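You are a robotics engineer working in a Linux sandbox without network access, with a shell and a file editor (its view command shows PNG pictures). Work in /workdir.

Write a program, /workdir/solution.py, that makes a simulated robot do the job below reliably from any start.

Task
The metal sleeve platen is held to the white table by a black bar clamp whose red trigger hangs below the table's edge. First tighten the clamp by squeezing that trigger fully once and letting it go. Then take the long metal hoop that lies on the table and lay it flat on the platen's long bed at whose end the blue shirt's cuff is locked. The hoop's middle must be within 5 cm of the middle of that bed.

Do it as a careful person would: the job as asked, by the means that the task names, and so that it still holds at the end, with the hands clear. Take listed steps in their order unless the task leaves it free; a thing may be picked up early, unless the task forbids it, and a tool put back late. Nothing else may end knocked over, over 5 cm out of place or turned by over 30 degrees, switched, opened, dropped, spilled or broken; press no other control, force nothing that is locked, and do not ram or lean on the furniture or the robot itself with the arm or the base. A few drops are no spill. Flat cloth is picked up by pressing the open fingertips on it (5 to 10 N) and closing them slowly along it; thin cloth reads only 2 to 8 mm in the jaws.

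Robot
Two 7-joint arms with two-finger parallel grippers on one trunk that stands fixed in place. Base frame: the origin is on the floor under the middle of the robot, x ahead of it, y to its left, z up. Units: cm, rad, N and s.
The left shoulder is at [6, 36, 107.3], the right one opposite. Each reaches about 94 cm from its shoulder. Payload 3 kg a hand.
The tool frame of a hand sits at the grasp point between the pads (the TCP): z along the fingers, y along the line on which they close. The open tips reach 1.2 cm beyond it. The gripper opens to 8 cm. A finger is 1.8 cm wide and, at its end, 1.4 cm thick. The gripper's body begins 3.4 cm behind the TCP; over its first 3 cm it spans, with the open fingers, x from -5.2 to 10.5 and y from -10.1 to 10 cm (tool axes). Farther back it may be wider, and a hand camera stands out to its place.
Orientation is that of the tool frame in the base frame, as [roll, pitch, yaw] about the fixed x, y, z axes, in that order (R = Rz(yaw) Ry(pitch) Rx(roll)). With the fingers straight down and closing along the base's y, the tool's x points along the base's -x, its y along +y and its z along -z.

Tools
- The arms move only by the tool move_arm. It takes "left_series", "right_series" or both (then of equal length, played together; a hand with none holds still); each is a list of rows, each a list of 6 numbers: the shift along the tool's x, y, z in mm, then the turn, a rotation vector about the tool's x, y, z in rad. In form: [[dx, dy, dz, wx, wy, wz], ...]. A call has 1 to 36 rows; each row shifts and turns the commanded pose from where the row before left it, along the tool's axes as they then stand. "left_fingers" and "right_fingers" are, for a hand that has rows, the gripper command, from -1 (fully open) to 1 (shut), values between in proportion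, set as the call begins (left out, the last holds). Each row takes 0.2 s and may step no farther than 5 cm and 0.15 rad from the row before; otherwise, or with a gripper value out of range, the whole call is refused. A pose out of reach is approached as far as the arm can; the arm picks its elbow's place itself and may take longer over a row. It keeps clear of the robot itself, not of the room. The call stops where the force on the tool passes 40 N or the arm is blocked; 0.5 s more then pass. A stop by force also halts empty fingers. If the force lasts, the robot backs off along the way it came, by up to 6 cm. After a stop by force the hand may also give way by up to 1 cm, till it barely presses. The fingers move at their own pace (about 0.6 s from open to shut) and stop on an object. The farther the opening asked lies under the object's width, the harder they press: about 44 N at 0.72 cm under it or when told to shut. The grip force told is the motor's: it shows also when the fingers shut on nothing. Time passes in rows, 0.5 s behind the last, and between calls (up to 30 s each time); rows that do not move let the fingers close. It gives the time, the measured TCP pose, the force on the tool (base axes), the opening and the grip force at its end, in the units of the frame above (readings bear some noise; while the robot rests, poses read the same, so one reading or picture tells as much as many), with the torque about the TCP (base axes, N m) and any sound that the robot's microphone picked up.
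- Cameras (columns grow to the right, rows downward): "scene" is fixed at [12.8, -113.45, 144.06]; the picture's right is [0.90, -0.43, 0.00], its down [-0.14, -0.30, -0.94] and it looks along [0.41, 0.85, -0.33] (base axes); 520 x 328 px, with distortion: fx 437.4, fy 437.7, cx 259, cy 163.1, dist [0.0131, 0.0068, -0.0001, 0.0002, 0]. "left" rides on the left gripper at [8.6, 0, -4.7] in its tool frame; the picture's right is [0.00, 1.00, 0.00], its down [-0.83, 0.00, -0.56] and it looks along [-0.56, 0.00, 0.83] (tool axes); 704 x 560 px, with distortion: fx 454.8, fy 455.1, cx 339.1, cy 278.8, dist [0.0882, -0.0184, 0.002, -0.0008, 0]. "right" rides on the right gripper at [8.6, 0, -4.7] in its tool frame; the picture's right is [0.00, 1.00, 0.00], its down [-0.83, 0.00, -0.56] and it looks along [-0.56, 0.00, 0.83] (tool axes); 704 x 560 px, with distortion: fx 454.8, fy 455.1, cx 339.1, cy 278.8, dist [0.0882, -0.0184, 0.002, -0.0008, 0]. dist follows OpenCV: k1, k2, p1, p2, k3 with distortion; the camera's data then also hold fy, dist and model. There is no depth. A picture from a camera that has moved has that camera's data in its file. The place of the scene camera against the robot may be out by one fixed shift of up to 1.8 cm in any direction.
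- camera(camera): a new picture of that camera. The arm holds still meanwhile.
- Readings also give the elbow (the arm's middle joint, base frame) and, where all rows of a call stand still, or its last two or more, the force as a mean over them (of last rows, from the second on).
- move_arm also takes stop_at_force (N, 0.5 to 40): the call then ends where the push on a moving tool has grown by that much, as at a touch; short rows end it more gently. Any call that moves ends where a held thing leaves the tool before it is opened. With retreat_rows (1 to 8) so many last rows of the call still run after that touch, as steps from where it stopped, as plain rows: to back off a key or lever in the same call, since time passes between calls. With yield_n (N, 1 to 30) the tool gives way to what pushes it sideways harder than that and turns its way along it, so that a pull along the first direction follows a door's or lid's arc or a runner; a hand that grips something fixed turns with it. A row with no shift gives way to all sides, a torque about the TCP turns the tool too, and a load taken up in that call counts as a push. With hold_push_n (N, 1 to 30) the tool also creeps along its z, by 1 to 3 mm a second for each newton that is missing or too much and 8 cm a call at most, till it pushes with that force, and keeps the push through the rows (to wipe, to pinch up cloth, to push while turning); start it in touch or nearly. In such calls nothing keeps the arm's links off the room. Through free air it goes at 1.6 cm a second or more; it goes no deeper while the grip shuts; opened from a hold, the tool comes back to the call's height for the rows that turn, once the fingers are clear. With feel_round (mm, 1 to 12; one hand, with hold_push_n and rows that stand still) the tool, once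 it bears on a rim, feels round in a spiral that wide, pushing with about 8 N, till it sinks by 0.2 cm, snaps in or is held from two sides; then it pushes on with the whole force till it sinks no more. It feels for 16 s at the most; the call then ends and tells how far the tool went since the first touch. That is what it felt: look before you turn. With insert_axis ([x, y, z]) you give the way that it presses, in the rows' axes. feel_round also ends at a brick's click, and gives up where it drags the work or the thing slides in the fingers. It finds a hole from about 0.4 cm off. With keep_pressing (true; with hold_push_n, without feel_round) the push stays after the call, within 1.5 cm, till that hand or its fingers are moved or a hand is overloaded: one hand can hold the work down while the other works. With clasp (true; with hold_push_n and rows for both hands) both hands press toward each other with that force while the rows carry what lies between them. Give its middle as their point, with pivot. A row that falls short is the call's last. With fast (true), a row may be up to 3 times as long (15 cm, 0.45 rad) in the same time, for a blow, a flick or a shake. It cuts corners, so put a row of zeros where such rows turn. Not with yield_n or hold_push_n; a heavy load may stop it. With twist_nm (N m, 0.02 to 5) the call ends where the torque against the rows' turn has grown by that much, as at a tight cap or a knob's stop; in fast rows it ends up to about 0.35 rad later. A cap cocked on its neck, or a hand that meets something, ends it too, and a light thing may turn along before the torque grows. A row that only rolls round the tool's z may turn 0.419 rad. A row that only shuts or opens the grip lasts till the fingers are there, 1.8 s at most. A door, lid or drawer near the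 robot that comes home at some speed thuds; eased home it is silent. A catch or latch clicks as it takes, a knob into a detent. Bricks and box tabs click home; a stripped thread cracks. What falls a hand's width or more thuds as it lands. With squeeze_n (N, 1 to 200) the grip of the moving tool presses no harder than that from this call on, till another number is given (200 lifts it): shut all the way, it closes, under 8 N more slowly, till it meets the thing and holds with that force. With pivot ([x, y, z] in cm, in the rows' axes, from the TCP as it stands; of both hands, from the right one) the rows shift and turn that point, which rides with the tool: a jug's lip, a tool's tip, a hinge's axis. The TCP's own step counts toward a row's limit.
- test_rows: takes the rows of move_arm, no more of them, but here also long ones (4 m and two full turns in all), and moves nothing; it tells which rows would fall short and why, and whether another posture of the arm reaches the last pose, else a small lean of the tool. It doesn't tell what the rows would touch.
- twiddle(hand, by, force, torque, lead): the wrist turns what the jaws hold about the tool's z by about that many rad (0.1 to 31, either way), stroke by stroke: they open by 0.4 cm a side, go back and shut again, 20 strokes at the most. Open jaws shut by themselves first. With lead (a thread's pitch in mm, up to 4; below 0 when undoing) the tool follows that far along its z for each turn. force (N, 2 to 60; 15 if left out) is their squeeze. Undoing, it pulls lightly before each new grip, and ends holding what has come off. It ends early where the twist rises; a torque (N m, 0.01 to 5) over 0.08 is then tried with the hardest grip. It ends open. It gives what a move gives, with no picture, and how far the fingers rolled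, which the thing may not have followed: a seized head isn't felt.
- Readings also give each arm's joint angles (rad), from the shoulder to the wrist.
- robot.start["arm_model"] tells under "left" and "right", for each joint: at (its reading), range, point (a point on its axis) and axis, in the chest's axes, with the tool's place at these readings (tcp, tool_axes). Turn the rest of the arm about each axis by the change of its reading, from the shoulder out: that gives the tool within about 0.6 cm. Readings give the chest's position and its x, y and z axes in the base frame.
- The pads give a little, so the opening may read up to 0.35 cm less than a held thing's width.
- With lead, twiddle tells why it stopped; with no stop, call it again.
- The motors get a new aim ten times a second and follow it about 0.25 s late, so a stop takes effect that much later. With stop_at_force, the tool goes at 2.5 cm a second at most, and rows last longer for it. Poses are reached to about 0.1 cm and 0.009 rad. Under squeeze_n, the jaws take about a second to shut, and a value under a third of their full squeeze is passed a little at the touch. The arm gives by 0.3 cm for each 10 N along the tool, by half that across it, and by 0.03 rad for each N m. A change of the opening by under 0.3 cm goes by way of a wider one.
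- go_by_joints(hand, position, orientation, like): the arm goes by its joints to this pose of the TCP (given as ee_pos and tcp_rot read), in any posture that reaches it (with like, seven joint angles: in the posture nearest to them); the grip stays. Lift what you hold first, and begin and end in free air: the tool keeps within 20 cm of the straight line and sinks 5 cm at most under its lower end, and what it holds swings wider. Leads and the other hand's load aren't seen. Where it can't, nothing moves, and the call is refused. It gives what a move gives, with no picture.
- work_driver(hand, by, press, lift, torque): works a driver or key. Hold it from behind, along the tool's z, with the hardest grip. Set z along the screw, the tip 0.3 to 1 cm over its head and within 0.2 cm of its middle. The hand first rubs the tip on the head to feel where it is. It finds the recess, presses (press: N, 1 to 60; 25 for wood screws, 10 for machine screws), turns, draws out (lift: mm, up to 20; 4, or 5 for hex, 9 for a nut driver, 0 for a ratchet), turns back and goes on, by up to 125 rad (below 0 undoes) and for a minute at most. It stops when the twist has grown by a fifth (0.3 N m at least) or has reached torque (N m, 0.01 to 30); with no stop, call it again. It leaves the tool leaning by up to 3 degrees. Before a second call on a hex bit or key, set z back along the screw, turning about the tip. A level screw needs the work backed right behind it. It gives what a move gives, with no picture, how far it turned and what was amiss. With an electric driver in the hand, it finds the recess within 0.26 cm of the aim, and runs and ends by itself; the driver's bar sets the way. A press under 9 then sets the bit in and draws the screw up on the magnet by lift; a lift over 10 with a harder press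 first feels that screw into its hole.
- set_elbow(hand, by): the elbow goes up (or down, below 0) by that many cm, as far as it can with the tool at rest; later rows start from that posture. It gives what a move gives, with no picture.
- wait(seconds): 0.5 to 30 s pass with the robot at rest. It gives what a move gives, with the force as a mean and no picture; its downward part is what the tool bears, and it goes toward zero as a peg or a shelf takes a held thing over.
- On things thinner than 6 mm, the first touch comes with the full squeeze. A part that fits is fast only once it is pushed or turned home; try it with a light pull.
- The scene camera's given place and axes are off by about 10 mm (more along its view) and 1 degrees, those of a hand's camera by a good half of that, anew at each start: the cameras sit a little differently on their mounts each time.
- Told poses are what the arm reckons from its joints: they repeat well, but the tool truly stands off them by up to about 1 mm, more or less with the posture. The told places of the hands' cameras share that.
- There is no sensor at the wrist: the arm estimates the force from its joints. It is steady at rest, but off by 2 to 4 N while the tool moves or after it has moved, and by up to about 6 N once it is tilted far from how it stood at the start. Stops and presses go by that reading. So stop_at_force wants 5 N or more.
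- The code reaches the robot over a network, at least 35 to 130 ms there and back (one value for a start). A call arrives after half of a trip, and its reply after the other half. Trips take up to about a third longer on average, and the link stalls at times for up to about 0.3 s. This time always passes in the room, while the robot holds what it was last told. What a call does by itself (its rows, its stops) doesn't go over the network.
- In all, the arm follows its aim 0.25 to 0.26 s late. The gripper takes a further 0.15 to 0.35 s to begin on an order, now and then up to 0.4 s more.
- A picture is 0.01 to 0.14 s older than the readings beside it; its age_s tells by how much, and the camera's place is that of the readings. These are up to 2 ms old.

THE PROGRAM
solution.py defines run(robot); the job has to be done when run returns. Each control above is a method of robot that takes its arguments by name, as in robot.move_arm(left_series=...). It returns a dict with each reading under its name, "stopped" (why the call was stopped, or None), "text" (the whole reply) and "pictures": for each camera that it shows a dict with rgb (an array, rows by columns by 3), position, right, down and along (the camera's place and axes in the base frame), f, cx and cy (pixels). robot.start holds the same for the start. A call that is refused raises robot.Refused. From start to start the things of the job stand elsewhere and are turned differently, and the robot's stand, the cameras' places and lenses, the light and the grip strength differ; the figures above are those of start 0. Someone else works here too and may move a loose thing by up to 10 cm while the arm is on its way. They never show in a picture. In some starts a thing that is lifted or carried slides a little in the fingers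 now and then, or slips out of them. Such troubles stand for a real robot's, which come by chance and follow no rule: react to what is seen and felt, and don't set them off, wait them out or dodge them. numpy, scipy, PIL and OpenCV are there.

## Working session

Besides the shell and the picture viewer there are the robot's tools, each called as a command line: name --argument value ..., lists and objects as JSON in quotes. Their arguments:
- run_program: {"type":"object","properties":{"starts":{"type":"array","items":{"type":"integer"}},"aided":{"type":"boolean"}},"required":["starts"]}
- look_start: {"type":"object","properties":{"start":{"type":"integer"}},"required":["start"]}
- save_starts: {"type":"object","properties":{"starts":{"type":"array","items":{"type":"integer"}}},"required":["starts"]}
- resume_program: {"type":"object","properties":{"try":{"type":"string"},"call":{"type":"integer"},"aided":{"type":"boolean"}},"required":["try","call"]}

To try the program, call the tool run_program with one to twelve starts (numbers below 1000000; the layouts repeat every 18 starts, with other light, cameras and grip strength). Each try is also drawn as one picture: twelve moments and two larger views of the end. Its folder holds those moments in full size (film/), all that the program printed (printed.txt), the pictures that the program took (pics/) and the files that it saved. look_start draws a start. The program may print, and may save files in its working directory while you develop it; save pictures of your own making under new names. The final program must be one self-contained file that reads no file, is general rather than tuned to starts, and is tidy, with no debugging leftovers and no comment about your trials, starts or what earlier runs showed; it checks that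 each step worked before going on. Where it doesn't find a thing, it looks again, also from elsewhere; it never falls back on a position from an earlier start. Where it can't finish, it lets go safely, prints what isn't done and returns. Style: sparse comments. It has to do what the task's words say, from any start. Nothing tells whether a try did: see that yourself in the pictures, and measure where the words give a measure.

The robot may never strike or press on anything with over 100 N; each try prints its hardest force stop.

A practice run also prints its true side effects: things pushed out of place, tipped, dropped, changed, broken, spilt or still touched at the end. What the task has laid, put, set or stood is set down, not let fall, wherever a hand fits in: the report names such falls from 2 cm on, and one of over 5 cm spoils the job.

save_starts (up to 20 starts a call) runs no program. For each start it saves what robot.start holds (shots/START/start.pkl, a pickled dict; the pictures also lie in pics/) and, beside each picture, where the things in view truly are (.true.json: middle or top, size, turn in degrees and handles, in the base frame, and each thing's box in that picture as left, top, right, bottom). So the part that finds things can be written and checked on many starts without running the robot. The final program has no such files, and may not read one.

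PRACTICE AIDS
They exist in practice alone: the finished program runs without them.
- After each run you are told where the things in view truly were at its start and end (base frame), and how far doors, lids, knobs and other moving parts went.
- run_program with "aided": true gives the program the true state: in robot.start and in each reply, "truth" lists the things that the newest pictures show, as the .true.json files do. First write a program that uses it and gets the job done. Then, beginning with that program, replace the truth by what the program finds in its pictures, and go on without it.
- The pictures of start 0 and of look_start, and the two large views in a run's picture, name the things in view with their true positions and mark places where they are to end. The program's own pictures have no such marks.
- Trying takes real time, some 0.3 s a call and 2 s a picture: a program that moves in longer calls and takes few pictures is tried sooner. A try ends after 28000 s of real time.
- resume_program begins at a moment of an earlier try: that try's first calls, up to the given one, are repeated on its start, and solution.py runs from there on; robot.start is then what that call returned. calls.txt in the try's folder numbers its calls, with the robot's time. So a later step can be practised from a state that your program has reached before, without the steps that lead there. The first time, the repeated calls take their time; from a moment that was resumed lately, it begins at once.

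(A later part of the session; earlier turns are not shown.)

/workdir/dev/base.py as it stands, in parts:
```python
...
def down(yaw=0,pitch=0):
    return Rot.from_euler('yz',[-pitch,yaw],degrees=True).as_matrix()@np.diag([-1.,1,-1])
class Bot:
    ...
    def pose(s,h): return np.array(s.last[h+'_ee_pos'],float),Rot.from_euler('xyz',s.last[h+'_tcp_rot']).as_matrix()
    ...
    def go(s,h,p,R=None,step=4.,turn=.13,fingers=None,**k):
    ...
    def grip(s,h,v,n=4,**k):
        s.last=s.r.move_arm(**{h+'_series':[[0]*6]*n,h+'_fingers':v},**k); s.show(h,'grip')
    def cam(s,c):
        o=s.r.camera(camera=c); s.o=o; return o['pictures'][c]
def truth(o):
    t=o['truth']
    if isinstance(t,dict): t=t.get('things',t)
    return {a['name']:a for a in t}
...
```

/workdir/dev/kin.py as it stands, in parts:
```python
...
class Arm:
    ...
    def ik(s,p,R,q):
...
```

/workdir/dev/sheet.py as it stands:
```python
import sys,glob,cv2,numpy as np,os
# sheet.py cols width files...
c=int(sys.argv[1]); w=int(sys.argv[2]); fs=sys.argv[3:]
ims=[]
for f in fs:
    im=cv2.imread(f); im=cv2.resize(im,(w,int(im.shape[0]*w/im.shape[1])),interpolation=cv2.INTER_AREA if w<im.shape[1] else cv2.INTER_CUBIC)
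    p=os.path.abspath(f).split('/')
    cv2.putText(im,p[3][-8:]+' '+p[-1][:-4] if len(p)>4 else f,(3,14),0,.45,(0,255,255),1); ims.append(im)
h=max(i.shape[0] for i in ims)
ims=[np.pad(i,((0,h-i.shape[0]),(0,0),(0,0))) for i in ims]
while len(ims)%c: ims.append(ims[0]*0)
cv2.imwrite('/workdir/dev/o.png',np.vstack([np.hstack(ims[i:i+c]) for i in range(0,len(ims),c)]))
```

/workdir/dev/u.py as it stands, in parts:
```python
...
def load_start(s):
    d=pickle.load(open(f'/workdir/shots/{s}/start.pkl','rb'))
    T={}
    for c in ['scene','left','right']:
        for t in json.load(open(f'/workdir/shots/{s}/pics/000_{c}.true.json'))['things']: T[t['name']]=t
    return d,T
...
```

View /workdir/dev/o.png

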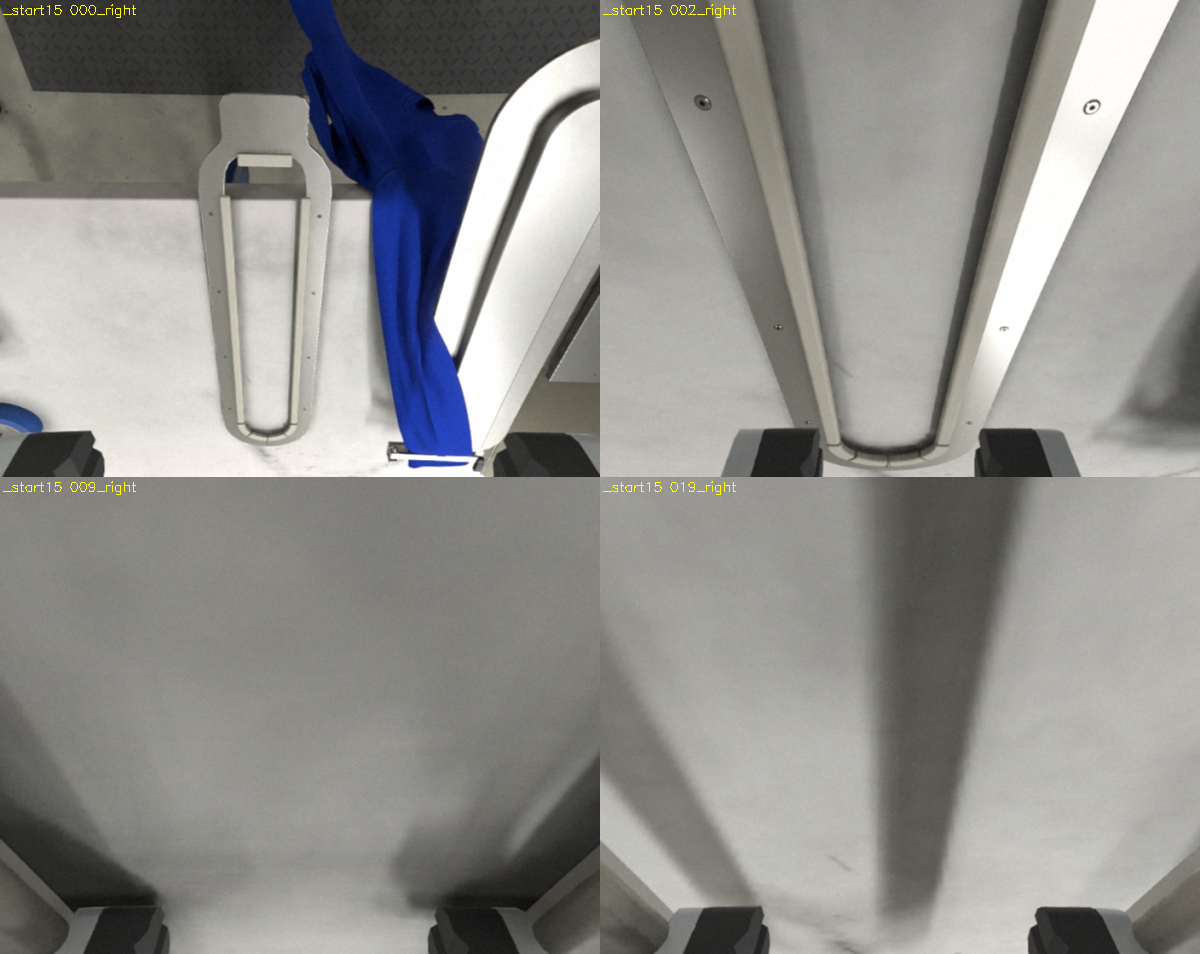

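```bash
cd /workdir/dev; cat > r1.py <<'E'
from kin import *
from base import down
a=Arm('right'); print(a.rng); print(a.pt,a.tcp)
def best(p,R,q0):
    for q in q0:
        s=a.ik(np.array(p,float),R,np.array(q))
        if s is not None: return s
def seeds(f): return [[q1,.9,q3,.6,0,1.6,-3.*f] for q1,q3 in((0,0),(.5,0),(.2,.6),(.2,-.6))]
for s in range(18):
    d,T=load_start(s); h=T['sleeve hoop']; bed=np.array(T['first sleeve bed']['top']); yaw=(h['yaw']+90)%180-90
    o=[]
    for f in(0,1):
        F=np.diag([-1,-1,1]) if f else np.eye(3)
        for p,y in(([*h['centre'][:2],91.4],yaw),(bed+[0,0,7],0)):
            o.append(next((pt for pt in range(0,50,3) if best(p,down(y,pt)@F,seeds(f)) is not None),None))
    print(s,h['centre'],h['yaw'],bed,o)
E
python r1.py
```

```text
[[-2.86  2.86]
 [-1.73  1.73]
 [-2.86  2.86]
 [ 0.1   3.04]
 [-2.86  2.86]
 [-0.58  3.12]
 [-3.65  2.08]]
[[  6.   -36.   107.3 ]
 [  6.   -36.   107.3 ]
 [  5.5  -36.19 138.9 ]
 [ 12.95 -32.66 139.04]
 [ 48.2  -15.99 143.78]
 [ 48.2  -15.99 143.78]
 [ 56.15 -12.22 133.08]] [ 56.16 -12.22 123.08]
0 [92.1, -23.4, 90.6] 28.0 [79.3  9.2 96.8] [21, 24, 21, 24]
1 [81.2, -38.7, 90.6] -8.0 [74.3  4.2 96.8] [0, 3, 0, 3]
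2 [94.0, -28.0, 90.6] -149.0 [69.3  4.2 96.8] [27, 0, 27, 0]
3 [85.5, -30.4, 90.6] -12.0 [79.3  4.2 96.8] [0, 15, 0, 15]
4 [87.5, -35.4, 90.6] 165.0 [74.3  4.2 96.8] [3, 3, 3, 3]
5 [86.5, -24.3, 90.6] -153.0 [79.3  9.2 96.8] [3, 24, 3, 24]
6 [93.4, -31.7, 90.6] 14.0 [79.3 -0.8 96.8] [24, 9, 24, 9]
7 [81.0, -34.3, 90.6] -149.0 [69.3  4.2 96.8] [0, 0, 0, 0]
8 [91.8, -29.0, 90.6] -176.0 [79.3  4.2 96.8] [18, 15, 18, 15]
9 [83.7, -24.1, 90.6] 11.0 [74.3  4.2 96.8] [0, 3, 0, 3]
10 [85.4, -29.8, 90.6] -16.0 [79.3  9.2 96.8] [0, 24, 0, 24]
11 [90.8, -41.1, 90.6] 28.0 [79.3 -0.8 96.8] [15, 9, 21, 9]
12 [88.0, -17.6, 90.6] -175.0 [79.3  9.2 96.8] [12, 24, 12, 24]
13 [84.6, -35.8, 90.6] -27.0 [79.3  4.2 96.8] [0, 15, 0, 15]
14 [91.1, -23.8, 90.6] -162.0 [79.3  4.2 96.8] [18, 15, 18, 15]
15 [84.6, -28.5, 90.6] 179.0 [79.3 -0.8 96.8] [0, 9, 0, 9]
16 [92.0, -29.0, 90.6] -177.0 [74.3  4.2 96.8] [18, 3, 18, 3]
17 [88.7, -24.8, 90.6] 3.0 [74.3  9.2 96.8] [9, 12, 9, 12]
```

```bash
cd /workdir; cat > dev/e11.py <<'E'
def show(s,h,tag=''):
    l=s.last
    if tag!='x' and not l['stopped'] and not l.get('heard'): return
    T=truth(l); t=T.get('sleeve hoop',{})
    print('  ',l['t'],l[h+'_ee_pos'],'Fz',l[h+'_force'][2],'gap',l[h+'_finger_gap'],'q4',l[h+'_joint angles'][3],[t.get(k) for k in('centre','yaw','tilt','foot_top_z')],(l['stopped'] or '')[30:60],l.get('heard') or '')
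Bot.show=show
def run(robot):
    b=Bot(robot); T=truth(robot.start); bed=np.array(T['first sleeve bed']['top'])
    b.go('left',[bed[0]-25,bed[1]+26,122],down(-35))
    off=np.array([-2.,0,0]); P=17
    def grasp(T):
        h=T['sleeve hoop']; yaw=(h['yaw']+90)%180-90
        return np.r_[h['centre'][:2],91.5]+Rot.from_euler('z',yaw,degrees=True).apply(off),down(yaw,P)
    p,R=grasp(T)
    b.go('right',p+[-6,0,10],R,fingers=0.2); b.cam('right'); p,R=grasp(truth(b.o))
    b.go('right',p+[0,0,2],R); b.go('right',p,R,step=.5); b.grip('right',-1,6); b.show('right','x')
    b.go('right',p+[-2,0,11],R,step=1.5); b.show('right','x')
    g=bed+off+[0,0,1.5+p[2]-90]
    b.go('right',g+[0,0,2.7],down(0,P),step=2.5); b.show('right','x'); b.cam('left')
    b.go('right',g+[0,0,-1],down(0,P),step=.2,stop_at_force=10); b.cam('scene')
    b.grip('right',.2,6); b.show('right','x')
    b.go('right',g+[-3,0,8],down(0,P),step=1.5)
    b.go('right',[bed[0]-25,bed[1]-12,122],down(20)); b.cam('left'); b.cam('right');b.cam('scene'); b.grip('right',-1,1); b.show('right','x')
E
cat dev/base.py dev/e11.py > solution.py
```

```text
(no output)
```

run_program --starts '[0,2,3,5,9,12]' --aided true

```text
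start 0: the program ran to its end; ended at 31 s after 18 calls; force stops 0; side effects: none; picture: runs/014_start0/film.png
truly, at the start (base frame, cm): clamp trigger middle [53.7, 29.6, 69.1], turned to -0.0 degrees (shut 0.0, open 24.0); sleeve hoop middle [92.1, -23.4, 90.6], turned 28.0 degrees; first sleeve bed top [79.3, 9.2, 96.8], turned 0.0 degrees; bar clamp middle [67.2, 29.6, 79.1], turned 0.0 degrees; sleeve platen middle [82.3, 29.1, 94.1], turned 0.0 degrees; clamp release button middle [59.3, 27.4, 80.6], slid to -0.0 (shut 0.0, open 0.6); clamp jaw middle [60.9, 29.6, 77.4], slid to 0.05 (shut 0.0, open -10.5)
truly, at the end (base frame, cm): clamp trigger middle [53.7, 29.6, 69.1], turned to -0.0 degrees (shut 0.0, open 24.0); sleeve hoop middle [79.7, 9.0, 97.8], turned -1.0 degrees; first sleeve bed top [79.3, 9.2, 96.8], turned 0.0 degrees; bar clamp middle [67.2, 29.6, 79.1], turned 0.0 degrees; sleeve platen middle [82.3, 29.1, 94.1], turned 0.0 degrees; clamp release button middle [59.3, 27.4, 80.6], slid to -0.0 (shut 0.0, open 0.6)
truly, parts that move: clamp trigger turns from 0 (shut) to 24 (open) degrees: -0 at the start, -0 to -0 on the way, -0 at the end; clamp release button slides from 0 (shut) to 6 (open) mm: -0 at the start, -0 to -0 on the way, -0 at the end; clamp jaw slides from 0 (shut) to -105 (open) mm: 0.5 at the start, 0.5 to 0.5 on the way, 0.5 at the end; first cuff lock turns from 0 (shut) to 100 (open) degrees: 0.7 at the start, 0.7 to 0.7 on the way, 0.7 at the end
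   13.5 [90.31, -24.31, 91.55] Fz 0.0 gap 5.62 q4 0.792 [[92.1, -23.4, 90.6], 28.0, 0, [90.0, 91.1]]  
   15.7 [88.28, -24.36, 102.21] Fz -9.0 gap 5.62 q4 0.92 [[90.0, -23.4, 101.2], 28.0, 1, [100.3, 102.1]]  
   19.2 [77.2, 9.06, 102.28] Fz -8.4 gap 5.62 q4 0.524 [[79.2, 9.1, 101.3], 0.0, 1, [100.2, 102.4]]  
   23.9 [77.36, 9.2, 99.73] Fz -1.5 gap 5.62 q4 0.691 [[79.3, 9.2, 98.7], 0.0, 0, [97.9, 99.6]] : the force on the tool change 
   26.3 [77.25, 9.2, 99.72] Fz -0.3 gap 3.22 q4 0.691 [[79.7, 9.0, 97.8], -1.0, 1, [96.7, 98.9]]  click
   26.3 [77.25, 9.2, 99.72] Fz -0.3 gap 3.22 q4 0.691 [[79.7, 9.0, 97.8], -1.0, 1, [96.7, 98.9]]  click
   31.4 [54.2, -2.65, 121.97] Fz -0.7 gap 8.0 q4 1.587 [[79.7, 9.0, 97.8], -1.0, 1, [96.7, 98.9]]

start 2: the program ran to its end; ended at 29 s after 18 calls; force stops 0; side effects: none; picture: runs/014_start2/film.png
truly, at the start (base frame, cm): clamp trigger middle [43.7, 24.6, 69.1], turned to -0.0 degrees (shut 0.0, open 24.0); sleeve hoop middle [94.0, -28.0, 90.6], turned -149.0 degrees; first sleeve bed top [69.3, 4.2, 96.8], turned 0.0 degrees; bar clamp middle [57.2, 24.6, 79.1], turned 0.0 degrees; sleeve platen middle [72.3, 24.1, 94.1], turned 0.0 degrees; clamp release button middle [49.3, 22.4, 80.6], slid to -0.0 (shut 0.0, open 0.6); clamp jaw middle [50.9, 24.6, 77.4], slid to 0.05 (shut 0.0, open -10.5)
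truly, at the end (base frame, cm): clamp trigger middle [43.7, 24.6, 69.1], turned to -0.0 degrees (shut 0.0, open 24.0); sleeve hoop middle [94.0, -28.0, 90.6], turned -149.0 degrees; first sleeve bed top [69.3, 4.2, 96.8], turned 0.0 degrees; bar clamp middle [57.2, 24.6, 79.1], turned 0.0 degrees; sleeve platen middle [72.3, 24.1, 94.1], turned 0.0 degrees; clamp release button middle [49.3, 22.4, 80.6], slid to -0.0 (shut 0.0, open 0.6)
truly, parts that move: clamp trigger turns from 0 (shut) to 24 (open) degrees: -0 at the start, -0 to -0 on the way, -0 at the end; clamp release button slides from 0 (shut) to 6 (open) mm: -0 at the start, -0 to -0 on the way, -0 at the end; clamp jaw slides from 0 (shut) to -105 (open) mm: 0.5 at the start, 0.5 to 0.5 on the way, 0.5 at the end; first cuff lock turns from 0 (shut) to 100 (open) degrees: 0.7 at the start, 0.7 to 0.7 on the way, 0.7 at the end
   9.6 [91.3, -29.14, 92.72] Fz -0.5 gap 8.02 q4 0.597 [[94.0, -28.0, 90.6], -149.0, 0, [90.0, 91.1]]  
   11.9 [89.36, -29.08, 103.74] Fz 0.1 gap 8.02 q4 0.761 [[94.0, -28.0, 90.6], -149.0, 0, [90.0, 91.1]]  
   15.9 [66.32, 4.11, 103.79] Fz 0.5 gap 8.02 q4 1.611 [[94.0, -28.0, 90.6], -149.0, 0, [90.0, 91.1]]  
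   23.0 [66.31, 4.16, 99.99] Fz 1.2 gap 3.15 q4 1.648 [[94.0, -28.0, 90.6], -149.0, 0, [90.0, 91.1]]  
   28.8 [43.37, -7.9, 123.14] Fz -0.6 gap 8.02 q4 1.976 [[94.0, -28.0, 90.6], -149.0, 0, [90.0, 91.1]]

start 3: the program ran to its end; ended at 31 s after 18 calls; force stops 0; side effects: none; picture: runs/014_start3/film.png
truly, at the start (base frame, cm): clamp trigger middle [53.7, 24.6, 69.1], turned to -0.0 degrees (shut 0.0, open 24.0); sleeve hoop middle [85.5, -30.4, 90.6], turned -12.0 degrees; first sleeve bed top [79.3, 4.2, 96.8], turned 0.0 degrees; bar clamp middle [67.2, 24.6, 79.1], turned 0.0 degrees; sleeve platen middle [82.3, 24.1, 94.1], turned 0.0 degrees; clamp release button middle [59.3, 22.4, 80.6], slid to -0.0 (shut 0.0, open 0.6)
truly, at the end (base frame, cm): clamp trigger middle [53.7, 24.6, 69.1], turned to -0.0 degrees (shut 0.0, open 24.0); sleeve hoop middle [79.6, 4.0, 97.8], turned -1.0 degrees; first sleeve bed top [79.3, 4.2, 96.8], turned 0.0 degrees; bar clamp middle [67.2, 24.6, 79.1], turned 0.0 degrees; sleeve platen middle [82.3, 24.1, 94.1], turned 0.0 degrees; clamp release button middle [59.3, 22.4, 80.6], slid to -0.0 (shut 0.0, open 0.6)
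truly, parts that move: clamp trigger turns from 0 (shut) to 24 (open) degrees: -0 at the start, -0 to -0 on the way, -0 at the end; clamp release button slides from 0 (shut) to 6 (open) mm: -0 at the start, -0 to -0 on the way, -0 at the end; first cuff lock turns from 0 (shut) to 100 (open) degrees: 0.7 at the start, 0.7 to 0.7 on the way, 0.7 at the end; clamp jaw slides from 0 (shut) to -105 (open) mm: 0.5 at the start, 0.5 to 0.5 on the way, 0.5 at the end
   12.4 [83.53, -29.98, 91.5] Fz 1.1 gap 5.45 q4 1.443 [[85.5, -30.4, 90.6], -12.0, 0, [90.0, 91.2]]  
   14.6 [81.56, -29.93, 102.19] Fz -8.1 gap 5.45 q4 1.484 [[83.5, -30.3, 101.2], -12.0, 0, [100.4, 102.1]]  
   17.9 [77.34, 4.19, 102.15] Fz -8.0 gap 5.45 q4 0.998 [[79.3, 4.2, 101.2], 0.0, 1, [100.2, 102.2]]  
   22.5 [77.35, 4.24, 99.72] Fz -0.2 gap 5.45 q4 1.052 [[79.4, 4.2, 98.8], 0.0, 0, [98.0, 99.5]] : the force on the tool change 
   25.1 [77.36, 4.25, 99.74] Fz 0.4 gap 3.25 q4 1.049 [[79.6, 4.0, 97.8], -1.0, 1, [96.7, 99.0]]  click
   25.1 [77.36, 4.25, 99.74] Fz 0.4 gap 3.25 q4 1.049 [[79.6, 4.0, 97.8], -1.0, 1, [96.7, 99.0]]  click
   30.7 [54.36, -7.87, 121.93] Fz -0.9 gap 7.97 q4 1.691 [[79.6, 4.0, 97.8], -1.0, 1, [96.7, 99.0]]

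start 5: the program ran to its end; ended at 32 s after 18 calls; force stops 0; side effects: none; picture: runs/014_start5/film.png
truly, at the start (base frame, cm): clamp trigger middle [53.7, 29.6, 69.1], turned to -0.0 degrees (shut 0.0, open 24.0); sleeve hoop middle [86.5, -24.3, 90.6], turned -153.0 degrees; first sleeve bed top [79.3, 9.2, 96.8], turned 0.0 degrees; bar clamp middle [67.2, 29.6, 79.1], turned 0.0 degrees; sleeve platen middle [82.3, 29.1, 94.1], turned 0.0 degrees; clamp release button middle [59.3, 27.4, 80.6], slid to -0.0 (shut 0.0, open 0.6); clamp jaw middle [60.9, 29.6, 77.4], slid to 0.05 (shut 0.0, open -10.5)
truly, at the end (base frame, cm): clamp trigger middle [53.7, 29.6, 69.1], turned to -0.0 degrees (shut 0.0, open 24.0); sleeve hoop middle [79.3, 9.0, 98.2], turned 180.0 degrees; first sleeve bed top [79.3, 9.2, 96.8], turned 0.0 degrees; bar clamp middle [67.2, 29.6, 79.1], turned 0.0 degrees; sleeve platen middle [82.3, 29.1, 94.1], turned 0.0 degrees; clamp release button middle [59.3, 27.4, 80.6], slid to -0.0 (shut 0.0, open 0.6)
truly, parts that move: clamp trigger turns from 0 (shut) to 24 (open) degrees: -0 at the start, -0 to -0 on the way, -0 at the end; clamp release button slides from 0 (shut) to 6 (open) mm: -0 at the start, -0 to -0 on the way, -0 at the end; clamp jaw slides from 0 (shut) to -105 (open) mm: 0.5 at the start, 0.5 to 0.5 on the way, 0.5 at the end; first cuff lock turns from 0 (shut) to 100 (open) degrees: 0.7 at the start, 0.7 to 0.7 on the way, 0.7 at the end
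   13.2 [84.69, -25.21, 91.41] Fz -0.8 gap 5.51 q4 1.337 [[86.5, -24.3, 90.6], -153.0, 0, [90.0, 91.1]]  
   15.5 [82.75, -25.17, 102.19] Fz -8.2 gap 5.51 q4 1.382 [[84.5, -24.3, 101.4], -153.0, 0, [100.6, 102.1]]  
   19.2 [77.28, 9.08, 102.14] Fz -6.5 gap 5.51 q4 0.506 [[79.3, 9.1, 101.3], -180.0, 1, [100.3, 102.3]]  
   24.1 [77.25, 9.18, 99.63] Fz -0.7 gap 5.51 q4 0.696 [[79.3, 9.2, 98.8], -180.0, 0, [98.1, 99.5]] : the force on the tool change 
   26.7 [77.24, 9.19, 99.63] Fz 0.1 gap 3.21 q4 0.702 [[79.3, 9.0, 98.2], 180.0, 2, [96.7, 99.8]]  click
   26.7 [77.24, 9.19, 99.63] Fz 0.1 gap 3.21 q4 0.702 [[79.3, 9.0, 98.2], 180.0, 2, [96.7, 99.8]]  click
   32.4 [54.33, -2.77, 122.08] Fz 0.8 gap 8.0 q4 1.581 [[79.3, 9.0, 98.2], 180.0, 2, [96.7, 99.8]]

start 9: the program ran to its end; ended at 31 s after 18 calls; force stops 0; side effects: none; picture: runs/014_start9/film.png
truly, at the start (base frame, cm): clamp trigger middle [48.7, 24.6, 69.1], turned to -0.0 degrees (shut 0.0, open 24.0); sleeve hoop middle [83.7, -24.1, 90.6], turned 11.0 degrees; first sleeve bed top [74.3, 4.2, 96.8], turned 0.0 degrees; bar clamp middle [62.2, 24.6, 79.1], turned 0.0 degrees; sleeve platen middle [77.3, 24.1, 94.1], turned 0.0 degrees
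truly, at the end (base frame, cm): clamp trigger middle [48.7, 24.6, 69.1], turned to -0.0 degrees (shut 0.0, open 24.0); sleeve hoop middle [74.7, 4.0, 97.8], turned 0.0 degrees; first sleeve bed top [74.3, 4.2, 96.8], turned 0.0 degrees; bar clamp middle [62.2, 24.6, 79.1], turned 0.0 degrees; sleeve platen middle [77.3, 24.1, 94.1], turned 0.0 degrees; clamp release button middle [54.3, 22.4, 80.6], slid to -0.0 (shut 0.0, open 0.6)
truly, parts that move: clamp trigger turns from 0 (shut) to 24 (open) degrees: -0 at the start, -0 to -0 on the way, -0 at the end; clamp release button slides from 0 (shut) to 6 (open) mm: -0 at the start, -0 to -0 on the way, -0 at the end; first cuff lock turns from 0 (shut) to 100 (open) degrees: 0.7 at the start, 0.7 to 0.7 on the way, 0.7 at the end; clamp jaw slides from 0 (shut) to -105 (open) mm: 0.5 at the start, 0.5 to 0.5 on the way, 0.5 at the end
   13.1 [81.71, -24.5, 91.5] Fz 1.0 gap 5.62 q4 1.529 [[83.7, -24.1, 90.6], 11.0, 0, [90.0, 91.1]]  
   15.3 [79.75, -24.44, 102.27] Fz -6.0 gap 5.62 q4 1.562 [[81.7, -24.0, 101.3], 11.0, 1, [100.4, 102.2]]  
   18.3 [72.35, 4.16, 102.32] Fz -6.2 gap 5.62 q4 1.335 [[74.4, 4.2, 101.4], 0.0, 1, [100.4, 102.4]]  
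   22.7 [72.33, 4.24, 99.73] Fz 1.5 gap 5.62 q4 1.372 [[74.3, 4.2, 98.8], 0.0, 1, [97.8, 99.7]] : the force on the tool change 
   25.2 [72.34, 4.24, 99.75] Fz 1.5 gap 3.16 q4 1.37 [[74.7, 4.0, 97.8], 0.0, 1, [96.7, 98.9]]  click
   25.2 [72.34, 4.24, 99.75] Fz 1.5 gap 3.16 q4 1.37 [[74.7, 4.0, 97.8], 0.0, 1, [96.7, 98.9]]  click
   30.8 [49.21, -7.88, 121.94] Fz -0.3 gap 8.0 q4 1.857 [[74.7, 4.0, 97.8], 0.0, 1, [96.7, 98.9]]

start 12: the program ran to its end; ended at 31 s after 18 calls; force stops 1, the hardest at 40 N; side effects: none; picture: runs/014_start12/film.png
truly, at the start (base frame, cm): clamp trigger middle [53.7, 29.6, 69.1], turned to -0.0 degrees (shut 0.0, open 24.0); sleeve hoop middle [88.0, -17.6, 90.6], turned -175.0 degrees; first sleeve bed top [79.3, 9.2, 96.8], turned 0.0 degrees; bar clamp middle [67.2, 29.6, 79.1], turned 0.0 degrees; sleeve platen middle [82.3, 29.1, 94.1], turned 0.0 degrees
truly, at the end (base frame, cm): clamp trigger middle [53.7, 29.6, 69.1], turned to -0.0 degrees (shut 0.0, open 24.0); sleeve hoop middle [79.2, 8.9, 98.3], turned 180.0 degrees; first sleeve bed top [79.3, 9.2, 96.8], turned 0.0 degrees; bar clamp middle [67.2, 29.6, 79.1], turned 0.0 degrees; sleeve platen middle [82.3, 29.1, 94.1], turned 0.0 degrees; clamp release button middle [59.3, 27.4, 80.6], slid to -0.0 (shut 0.0, open 0.6)
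truly, parts that move: clamp trigger turns from 0 (shut) to 24 (open) degrees: -0 at the start, -0 to -0 on the way, -0 at the end; clamp release button slides from 0 (shut) to 6 (open) mm: -0 at the start, -0 to -0 on the way, -0 at the end; first cuff lock turns from 0 (shut) to 100 (open) degrees: 0.7 at the start, 0.7 to 0.7 on the way, 0.7 at the end; clamp jaw slides from 0 (shut) to -105 (open) mm: 0.5 at the start, 0.5 to 0.5 on the way, 0.5 at the end
   14.3 [86.04, -17.73, 91.51] Fz -0.5 gap 5.54 q4 1.157 [[88.0, -17.6, 90.6], -175.0, 0, [90.0, 91.1]]  
   16.5 [83.96, -17.81, 102.24] Fz -8.3 gap 5.54 q4 1.223 [[85.9, -17.7, 101.3], -175.0, 0, [100.5, 102.1]]  
   19.8 [77.21, 9.17, 102.35] Fz -7.8 gap 5.54 q4 0.513 [[79.2, 9.1, 101.4], -180.0, 0, [100.6, 102.2]]  
   24.3 [77.23, 9.16, 99.7] Fz 8.6 gap 5.54 q4 0.705 [[79.2, 9.1, 98.8], -180.0, 0, [98.0, 99.5]]  click
   25.3 [77.27, 9.14, 99.78] Fz 0.2 gap 3.07 q4 0.674 [[79.2, 8.9, 98.3], 180.0, 2, [96.8, 99.7]]  the force on the tool passed  
   25.3 [77.27, 9.14, 99.78] Fz 0.2 gap 3.07 q4 0.674 [[79.2, 8.9, 98.3], 180.0, 2, [96.8, 99.7]]  the force on the tool passed  
   31.1 [54.25, -2.79, 122.87] Fz 1.3 gap 8.01 q4 1.56 [[79.2, 8.9, 98.3], 180.0, 2, [96.8, 99.7]]
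```

```bash
cd /workdir/dev; ls ../runs/014_start0/pics/*.png; python sheet.py 3 520 $(for s in 0 5; do ls ../runs/014_start$s/pics/*.png | tail -3; done)
```

```text
../runs/014_start0/pics/000_left.png
../runs/014_start0/pics/000_right.png
../runs/014_start0/pics/000_scene.png
../runs/014_start0/pics/003_right.png
../runs/014_start0/pics/012_left.png
../runs/014_start0/pics/014_scene.png
../runs/014_start0/pics/019_left.png
../runs/014_start0/pics/020_right.png
../runs/014_start0/pics/021_scene.png
```

View /workdir/dev/o.png

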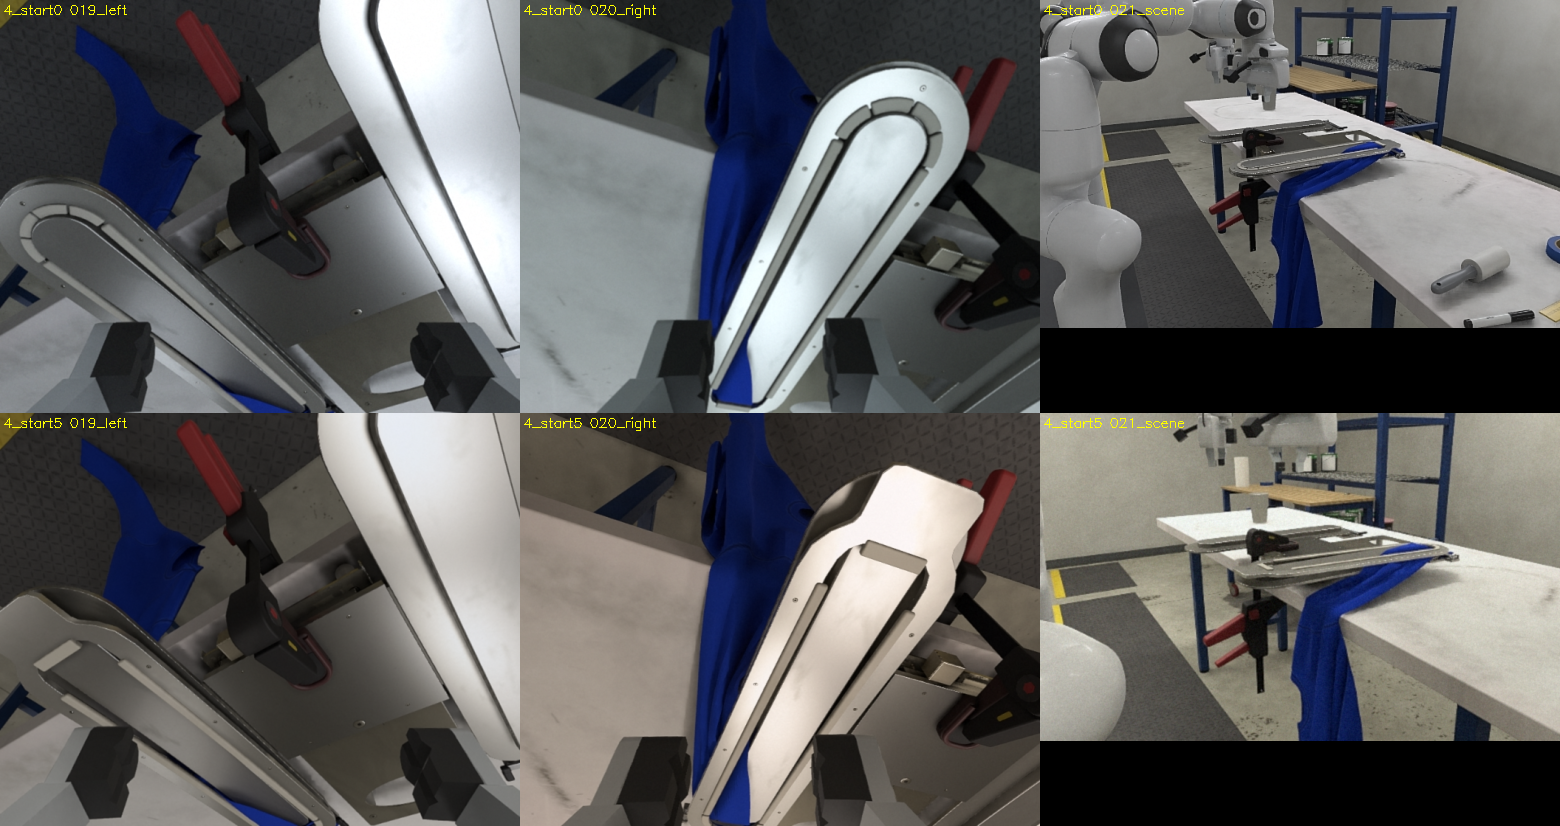

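```bash
cd /workdir; cat runs/014_start12/calls.txt | head -14; cat > dev/e12.py <<'E'
def show(s,h,tag=''):
    l=s.last
    T=truth(l); t=T.get('sleeve hoop',{})
    print('  ',l['t'],l[h+'_ee_pos'],'F',l[h+'_force'],l[h+'_wrist_torque'],'gap',l[h+'_finger_gap'],[t.get(k) for k in('centre','yaw','tilt','foot_top_z')],(l['stopped'] or '')[30:60],l.get('heard') or '')
Bot.show=show
def run(robot):
    b=Bot(robot); b.last=robot.wait(seconds=.5); b.show('right'); p,R=b.pose('right')
    p[:2]=[77.2,9.16]
    for z in(101,100.5,100.2,100,99.9,99.8,99.7,99.6,99.5,99.4,99.3):
        b.go('right',[*p[:2],z],R,step=.3)
        if b.last.get('heard') or b.last['stopped']: break
    print(b.last['text'])
    b.last=robot.wait(seconds=1); b.show('right')
    b.grip('right',.2,6); print(b.last['text'])
    b.grip('right',.2,6)
    b.grip('right',-1,6)
    for z in(99.8,100,100.3,100.6,101,102):
        b.go('right',[*p[:2],z],R,step=.3)
    print(robot.test_rows(right_series=[[0,0,100,0,0,0],[-200,0,0,0,0,0]]))
E
cat dev/base.py dev/e12.py > solution.py
```

```text
1 1.6 s move_arm
2 3.5 s move_arm
3 3.6 s camera
4 5.6 s move_arm
5 7.7 s move_arm
6 14.3 s move_arm
7 16.5 s move_arm
8 19.8 s move_arm
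9 19.9 s camera
10 24.3 s move_arm
11 24.4 s camera
12 25.3 s move_arm
13 27.3 s move_arm
14 29.4 s move_arm
```

resume_program --try "014_start12" --call 9 --aided true

```text
start 12: the program ran to its end; ended at 48 s after 23 calls; force stops 0; side effects: hoop is still touched; picture: runs/015_start12/film.png
truly, at the start (base frame, cm): clamp trigger middle [53.7, 29.6, 69.1], turned to -0.0 degrees (shut 0.0, open 24.0); sleeve hoop middle [88.0, -17.6, 90.6], turned -175.0 degrees; first sleeve bed top [79.3, 9.2, 96.8], turned 0.0 degrees; bar clamp middle [67.2, 29.6, 79.1], turned 0.0 degrees; sleeve platen middle [82.3, 29.1, 94.1], turned 0.0 degrees
truly, at the end (base frame, cm): clamp trigger middle [53.7, 29.6, 69.1], turned to -0.0 degrees (shut 0.0, open 24.0); sleeve hoop middle [79.3, 9.1, 100.5], turned 180.0 degrees; first sleeve bed top [79.3, 9.2, 96.8], turned 0.0 degrees; sleeve platen middle [82.3, 29.1, 94.1], turned 0.0 degrees; bar clamp middle [67.2, 29.6, 79.1], turned 0.0 degrees; first cuff lock middle [109.1, 9.8, 95.9], turned to 0.7 degrees (shut 0.0, open 100.0); clamp release button middle [59.3, 27.4, 80.6], slid to -0.0 (shut 0.0, open 0.6); clamp jaw middle [60.9, 29.6, 77.4], slid to 0.05 (shut 0.0, open -10.5)
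truly, parts that move: clamp trigger turns from 0 (shut) to 24 (open) degrees: -0 at the start, -0 to -0 on the way, -0 at the end; clamp release button slides from 0 (shut) to 6 (open) mm: -0 at the start, -0 to -0 on the way, -0 at the end; first cuff lock turns from 0 (shut) to 100 (open) degrees: 0.7 at the start, 0.7 to 0.7 on the way, 0.7 at the end; clamp jaw slides from 0 (shut) to -105 (open) mm: 0.5 at the start, 0.5 to 0.5 on the way, 0.5 at the end
 -1.4, 2.7] [0.19, 0.07, -0.28] gap 3.25 [[79.3, 8.9, 98.2], 180.0, 2, [96.8, 99.7]]  
   42.6 [77.19, 9.24, 99.71] F [-0.6, 0.3, 2.5] [0.09, -0.05, -0.32] gap 5.59 [[79.2, 9.1, 98.2], 179.0, 2, [96.7, 99.8]]  
   43.6 [77.2, 9.22, 99.74] F [-1.3, 0.3, -6.2] [0.18, -0.13, -0.49] gap 5.62 [[79.2, 9.1, 98.3], 179.0, 2, [96.7, 99.8]]  
   44.4 [77.23, 9.16, 100.0] F [-1.1, -0.3, -8.9] [0.2, 0.09, -0.46] gap 5.62 [[79.2, 9.1, 98.5], 179.0, 2, [97.0, 100.1]]  
   45.1 [77.25, 9.15, 100.3] F [-1.0, 0.0, -7.5] [0.06, 0.12, -0.2] gap 5.62 [[79.3, 9.1, 98.8], 180.0, 2, [97.2, 100.4]]  
   45.9 [77.2, 9.18, 100.64] F [-2.3, -0.3, -8.3] [0.16, 0.09, -0.44] gap 5.62 [[79.2, 9.1, 99.2], 180.0, 2, [97.6, 100.8]]  
   46.9 [77.23, 9.21, 100.91] F [-1.2, 0.1, -9.0] [0.19, 0.01, -0.25] gap 5.62 [[79.2, 9.1, 99.4], 180.0, 2, [97.7, 101.1]]  
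   48.3 [77.26, 9.21, 101.96] F [-1.7, 0.2, -8.7] [-0.07, 0.09, -0.26] gap 5.62 [[79.3, 9.1, 100.5], 180.0, 2, [98.7, 102.2]]  
{'stopped': None, 'text': 'right hand would fall short: row 1, 2 (row 1: the arm is stretched; short by 7.0 cm and 0.0 rad; no clear posture reaches the last pose from here)', 'right hand would fall short': 'row 1, 2 (row 1: the arm is stretched; short by 7.0 cm and 0.0 rad; no clear posture reaches the last pose from here)', 'truth': [{'name': 'clamp trigger', 'centre': [53.7, 29.6, 69.1], 'handles': [[50.5, 29.6, 68.0]], 'moves': 'turns', 'axis': [0.0, 1.0, 0.0], 'pivot': [58.4, 29.6, 70.8], 'now': -0.0, 'shut_open': [0.0, 24.0]}, {'name': 'sleeve hoop', 'centre': [79.3, 9.1, 100.5], 'size': [63.0, 15.0, 1.2], 'yaw': 180.0, 'tilt': 2, 'foot_top_z': [98.7, 102.2]}, {'name': 'first sleeve bed', 'top': [79.3, 9.2, 96.8], 'size': [64.0, 16.0], 'yaw': 0.0}, {'name': 'sleeve platen', 'centre': [82.3, 29.1, 94.1], 'size': [69.0, 56.4, 8.3], 'yaw': 0.0, 'tilt': 0, 'foot_top_z': [90.0, 98.3]}, {'name': 'bar clamp', 'centre': [67.2, 29.6, 79.1], 'size': [15.4, 5.4, 50.2], 'yaw': 0.0, 'tilt': 0, 'foot_top_z': [54.0, 104.2]}, {'name': 'first cuff lock', 'centre': [109.1, 9.8, 95.9], 'handles': [[110.8, 15.3, 96.3]], 'moves': 'turns', 'axis': [1.0, 0.0, 0.0], 'pivot': [108.8, 1.6, 95.8], 'now': 0.7, 'shut_open': [0.0, 100.0]}, {'name': 'clamp release button', 'centre': [59.3, 27.4, 80.6], 'moves': 'slides', 'axis': [0.0, 1.0, 0.0], 'now': -0.0, 'shut_open': [0.0, 0.6]}, {'name': 'clamp jaw', 'centre': [60.9, 29.6, 77.4], 'moves': 'slides', 'axis': [0.0, 0.0, 1.0], 'now': 0.05, 'shut_open': [0.0, -10.5]}], 'pictures': {}}
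```

```bash
cd /workdir; grep -v '^left\|^chest' runs/015_start12/printed.txt | cut -c1-220 | head -42
```

```text
   21.0 [77.24, 9.17, 102.28] F [-1.9, 0.7, -9.0] [0.01, 0.14, -0.25] gap 5.54 [[79.2, 9.1, 101.3], -180.0, 0, [100.5, 102.2]]  
   22.6 [77.24, 9.18, 101.06] F [-1.9, 0.6, -6.9] [0.24, 0.05, -0.39] gap 5.54 [[79.2, 9.1, 100.1], -180.0, 0, [99.2, 100.9]]  
   23.5 [77.27, 9.14, 100.5] F [-1.0, 0.4, -7.6] [-0.09, -0.01, -0.13] gap 5.54 [[79.3, 9.1, 99.5], -180.0, 1, [98.7, 100.4]]  
   24.3 [77.28, 9.14, 100.2] F [-0.6, 0.3, -7.6] [0.16, 0.14, -0.34] gap 5.54 [[79.3, 9.1, 99.2], -180.0, 1, [98.4, 100.1]]  
   25.1 [77.28, 9.23, 100.06] F [-0.4, -0.5, -7.6] [0.19, 0.24, -0.34] gap 5.54 [[79.3, 9.2, 99.1], -180.0, 0, [98.2, 99.9]]  
   25.9 [77.25, 9.19, 99.91] F [-1.8, -1.3, -7.4] [0.06, 0.15, -0.15] gap 5.54 [[79.2, 9.2, 98.9], -180.0, 1, [98.1, 99.8]]  
   26.7 [77.28, 9.18, 99.87] F [-1.5, -1.3, -7.7] [0.07, 0.02, -0.33] gap 5.54 [[79.3, 9.1, 98.9], -180.0, 0, [98.1, 99.7]]  
   27.5 [77.24, 9.17, 99.73] F [-1.3, -0.9, -7.5] [0.07, -0.01, -0.17] gap 5.54 [[79.2, 9.1, 98.8], -180.0, 0, [98.0, 99.6]]  
   28.3 [77.29, 9.17, 99.71] F [-1.4, -0.5, -6.0] [0.12, 0.09, -0.14] gap 5.54 [[79.3, 9.1, 98.8], -180.0, 0, [98.0, 99.5]]  
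   29.1 [77.28, 9.17, 99.7] F [-1.2, 0.4, -3.0] [-0.05, 0.11, -0.18] gap 5.54 [[79.3, 9.1, 98.7], -180.0, 0, [98.0, 99.5]]  
   29.9 [77.29, 9.17, 99.7] F [-0.1, 1.0, -1.3] [0.05, 0.09, -0.2] gap 5.54 [[79.3, 9.1, 98.7], -180.0, 0, [98.0, 99.5]]  
   30.6 [77.28, 9.17, 99.7] F [0.3, 1.4, 0.8] [0.07, 0.07, -0.23] gap 5.54 [[79.3, 9.1, 98.7], -180.0, 0, [98.0, 99.5]]  
t: 30.6
right_ee_pos: [77.28, 9.17, 99.7]
right_tcp_rot: [3.142, 0.299, 3.14]
right_force: [0.3, 1.4, 0.8]
right_wrist_torque: [0.07, 0.07, -0.23]
right_finger_gap: 5.54
right_grip_force: 0.0
right_joint angles: [0.586, 1.052, 0.028, 0.689, -0.209, 1.159, 0.661]
right_elbow: [32.1, -18.3, 115.81]
right joints allow a turn about the tool's z of: [1.396, -4.363]
   32.2 [77.28, 9.17, 99.7] F [0.7, 1.5, 1.0] [0.1, 0.07, -0.23] gap 5.54 [[79.3, 9.1, 98.7], -180.0, 0, [98.0, 99.5]]  
   34.2 [77.28, 9.12, 99.7] F [-1.8, -1.2, 2.7] [0.15, 0.09, -0.3] gap 3.25 [[79.2, 8.9, 98.2], 180.0, 2, [96.8, 99.7]]  click
t: 34.2
right_ee_pos: [77.28, 9.12, 99.7]
right_tcp_rot: [3.142, 0.3, 3.14]
right_force: [-1.8, -1.2, 2.7]
right_mean force: [-1.41, -0.82, 2.56]
right_wrist_torque: [0.15, 0.09, -0.3]
right_finger_gap: 3.25
right_grip_force: 0.1
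right_joint angles: [0.586, 1.049, 0.028, 0.695, -0.211, 1.157, 0.661]
right_elbow: [32.1, -18.4, 115.9]
right joints allow a turn about the tool's z of: [1.396, -4.363]
heard: click
   36.0 [77.28, 9.12, 99.7] F [-1.8, -1.4, 2.7] [0.19, 0.07, -0.28] gap 3.25 [[79.3, 8.9, 98.2], 180.0, 2, [96.8, 99.7]]  
   42.6 [77.19, 9.24, 99.71] F [-0.6, 0.3, 2.5] [0.09, -0.05, -0.32] gap 5.59 [[79.2, 9.1, 98.2], 179.0, 2, [96.7, 99.8]]  
   43.6 [77.2, 9.22, 99.74] F [-1.3, 0.3, -6.2] [0.18, -0.13, -0.49] gap 5.62 [[79.2, 9.1, 98.3], 179.0, 2, [96.7, 99.8]]  
   44.4 [77.23, 9.16, 100.0] F [-1.1, -0.3, -8.9] [0.2, 0.09, -0.46] gap 5.62 [[79.2, 9.1, 98.5], 179.0, 2, [97.0, 100.1]]  
   45.1 [77.25, 9.15, 100.3] F [-1.0, 0.0, -7.5] [0.06, 0.12, -0.2] gap 5.62 [[79.3, 9.1, 98.8], 180.0, 2, [97.2, 100.4]]  
   45.9 [77.2, 9.18, 100.64] F [-2.3, -0.3, -8.3] [0.16, 0.09, -0.44] gap 5.62 [[79.2, 9.1, 99.2], 180.0, 2, [97.6, 100.8]]  
```

```bash
cd /workdir; cut -c1-170 runs/009_start15/printed.txt; cd dev; python sheet.py 3 500 ../runs/009_start15/pics/*_left.png
```

```text
join F [-1.9, 0.4, 1.1] Ty -0.03 M -0.61 gap 8.0 0.0 ang -0.0 tool -9.0 84.6 q1 -1.407  
join F [-3.0, 0.7, 2.8] Ty 0.18 M 0.53 gap 8.0 0.0 ang -0.0 tool -9.6 39.1 q1 -1.464  
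join F [-2.5, 0.6, 3.8] Ty 0.38 M 0.84 gap 8.0 0.1 ang -0.0 tool -9.4 20.0 q1 -1.408  
go [ F [-3.0, 0.0, 2.3] Ty 0.17 M 0.44 gap 6.0 0.1 ang -0.0 tool -12.2 -0.2 q1 -1.155  
go [ F [-2.3, 0.1, 2.7] Ty 0.2 M 0.43 gap 6.0 0.1 ang -0.0 tool -12.2 0.2 q1 -1.054  
go [ F [-6.0, -0.3, 8.3] Ty -0.04 M 0.63 gap 6.05 1.1 ang -0.0 tool -0.3 1.3 q1 -1.028  
go [ F [-0.4, -3.0, -3.6] Ty -0.92 M -1.15 gap 6.19 4.1 ang 3.2 tool 4.5 5.1 q1 -1.026  
go [ F [-0.9, -2.7, -8.8] Ty -1.29 M -1.87 gap 6.28 5.8 ang 7.9 tool 9.6 9.8 q1 -1.025  
go [ F [-1.1, -3.1, -15.1] Ty -1.5 M -2.52 gap 6.3 6.2 ang 13.3 tool 15.4 15.3 q1 -1.021  
go [ F [-3.9, -2.5, -19.4] Ty -1.86 M -3.19 gap 6.39 8.4 ang 18.3 tool 20.7 20.3 q1 -1.014  click
go [ F [-4.3, -3.9, -23.7] Ty -2.03 M -3.66 gap 6.42 8.4 ang 21.2 tool 23.8 23.4 q1 -1.011  
go [ F [-7.1, -2.5, -23.6] Ty -2.24 M -3.89 gap 6.44 9.6 ang 23.5 tool 26.4 25.7 q1 -1.005  
go [ F [-8.1, -2.8, -27.7] Ty -2.99 M -4.92 gap 6.51 10.8 ang 24.0 tool 27.1 26.2 q1 -1.004  
go [ F [-6.7, -3.3, -37.1] Ty -3.59 M -6.13 gap 6.62 13.3 ang 24.0 tool 27.8 26.4 q1 -1.0  
go [ F [-0.5, -0.2, -14.8] Ty -0.97 M -1.94 gap 7.89 0.0 ang 20.1 tool 25.1 24.5 q1 -1.002 stopped in row 2 (left hand): the force on the tool passed its limit at 47 N (t
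go [ F [-2.0, -2.5, -18.4] Ty -0.72 M -2.02 gap 6.97 6.3 ang 20.7 tool 25.5 22.9 q1 -1.005  
go [ F [-1.7, -1.4, -0.9] Ty 0.03 M -0.02 gap 6.69 0.7 ang 12.1 tool 14.6 14.5 q1 -1.016  
go [ F [-1.5, -0.4, 1.5] Ty 0.08 M 0.21 gap 6.67 0.2 ang 0.3 tool 2.9 2.5 q1 -1.018  
go [ F [-1.9, -0.4, 2.3] Ty 0.08 M 0.28 gap 6.67 0.0 ang -0.0 tool -9.6 3.2 q1 -1.045  
go [ F [-3.3, 0.6, 2.3] Ty 0.04 M 0.31 gap 6.67 0.1 ang -0.0 tool -9.4 2.8 q1 -1.103  
```

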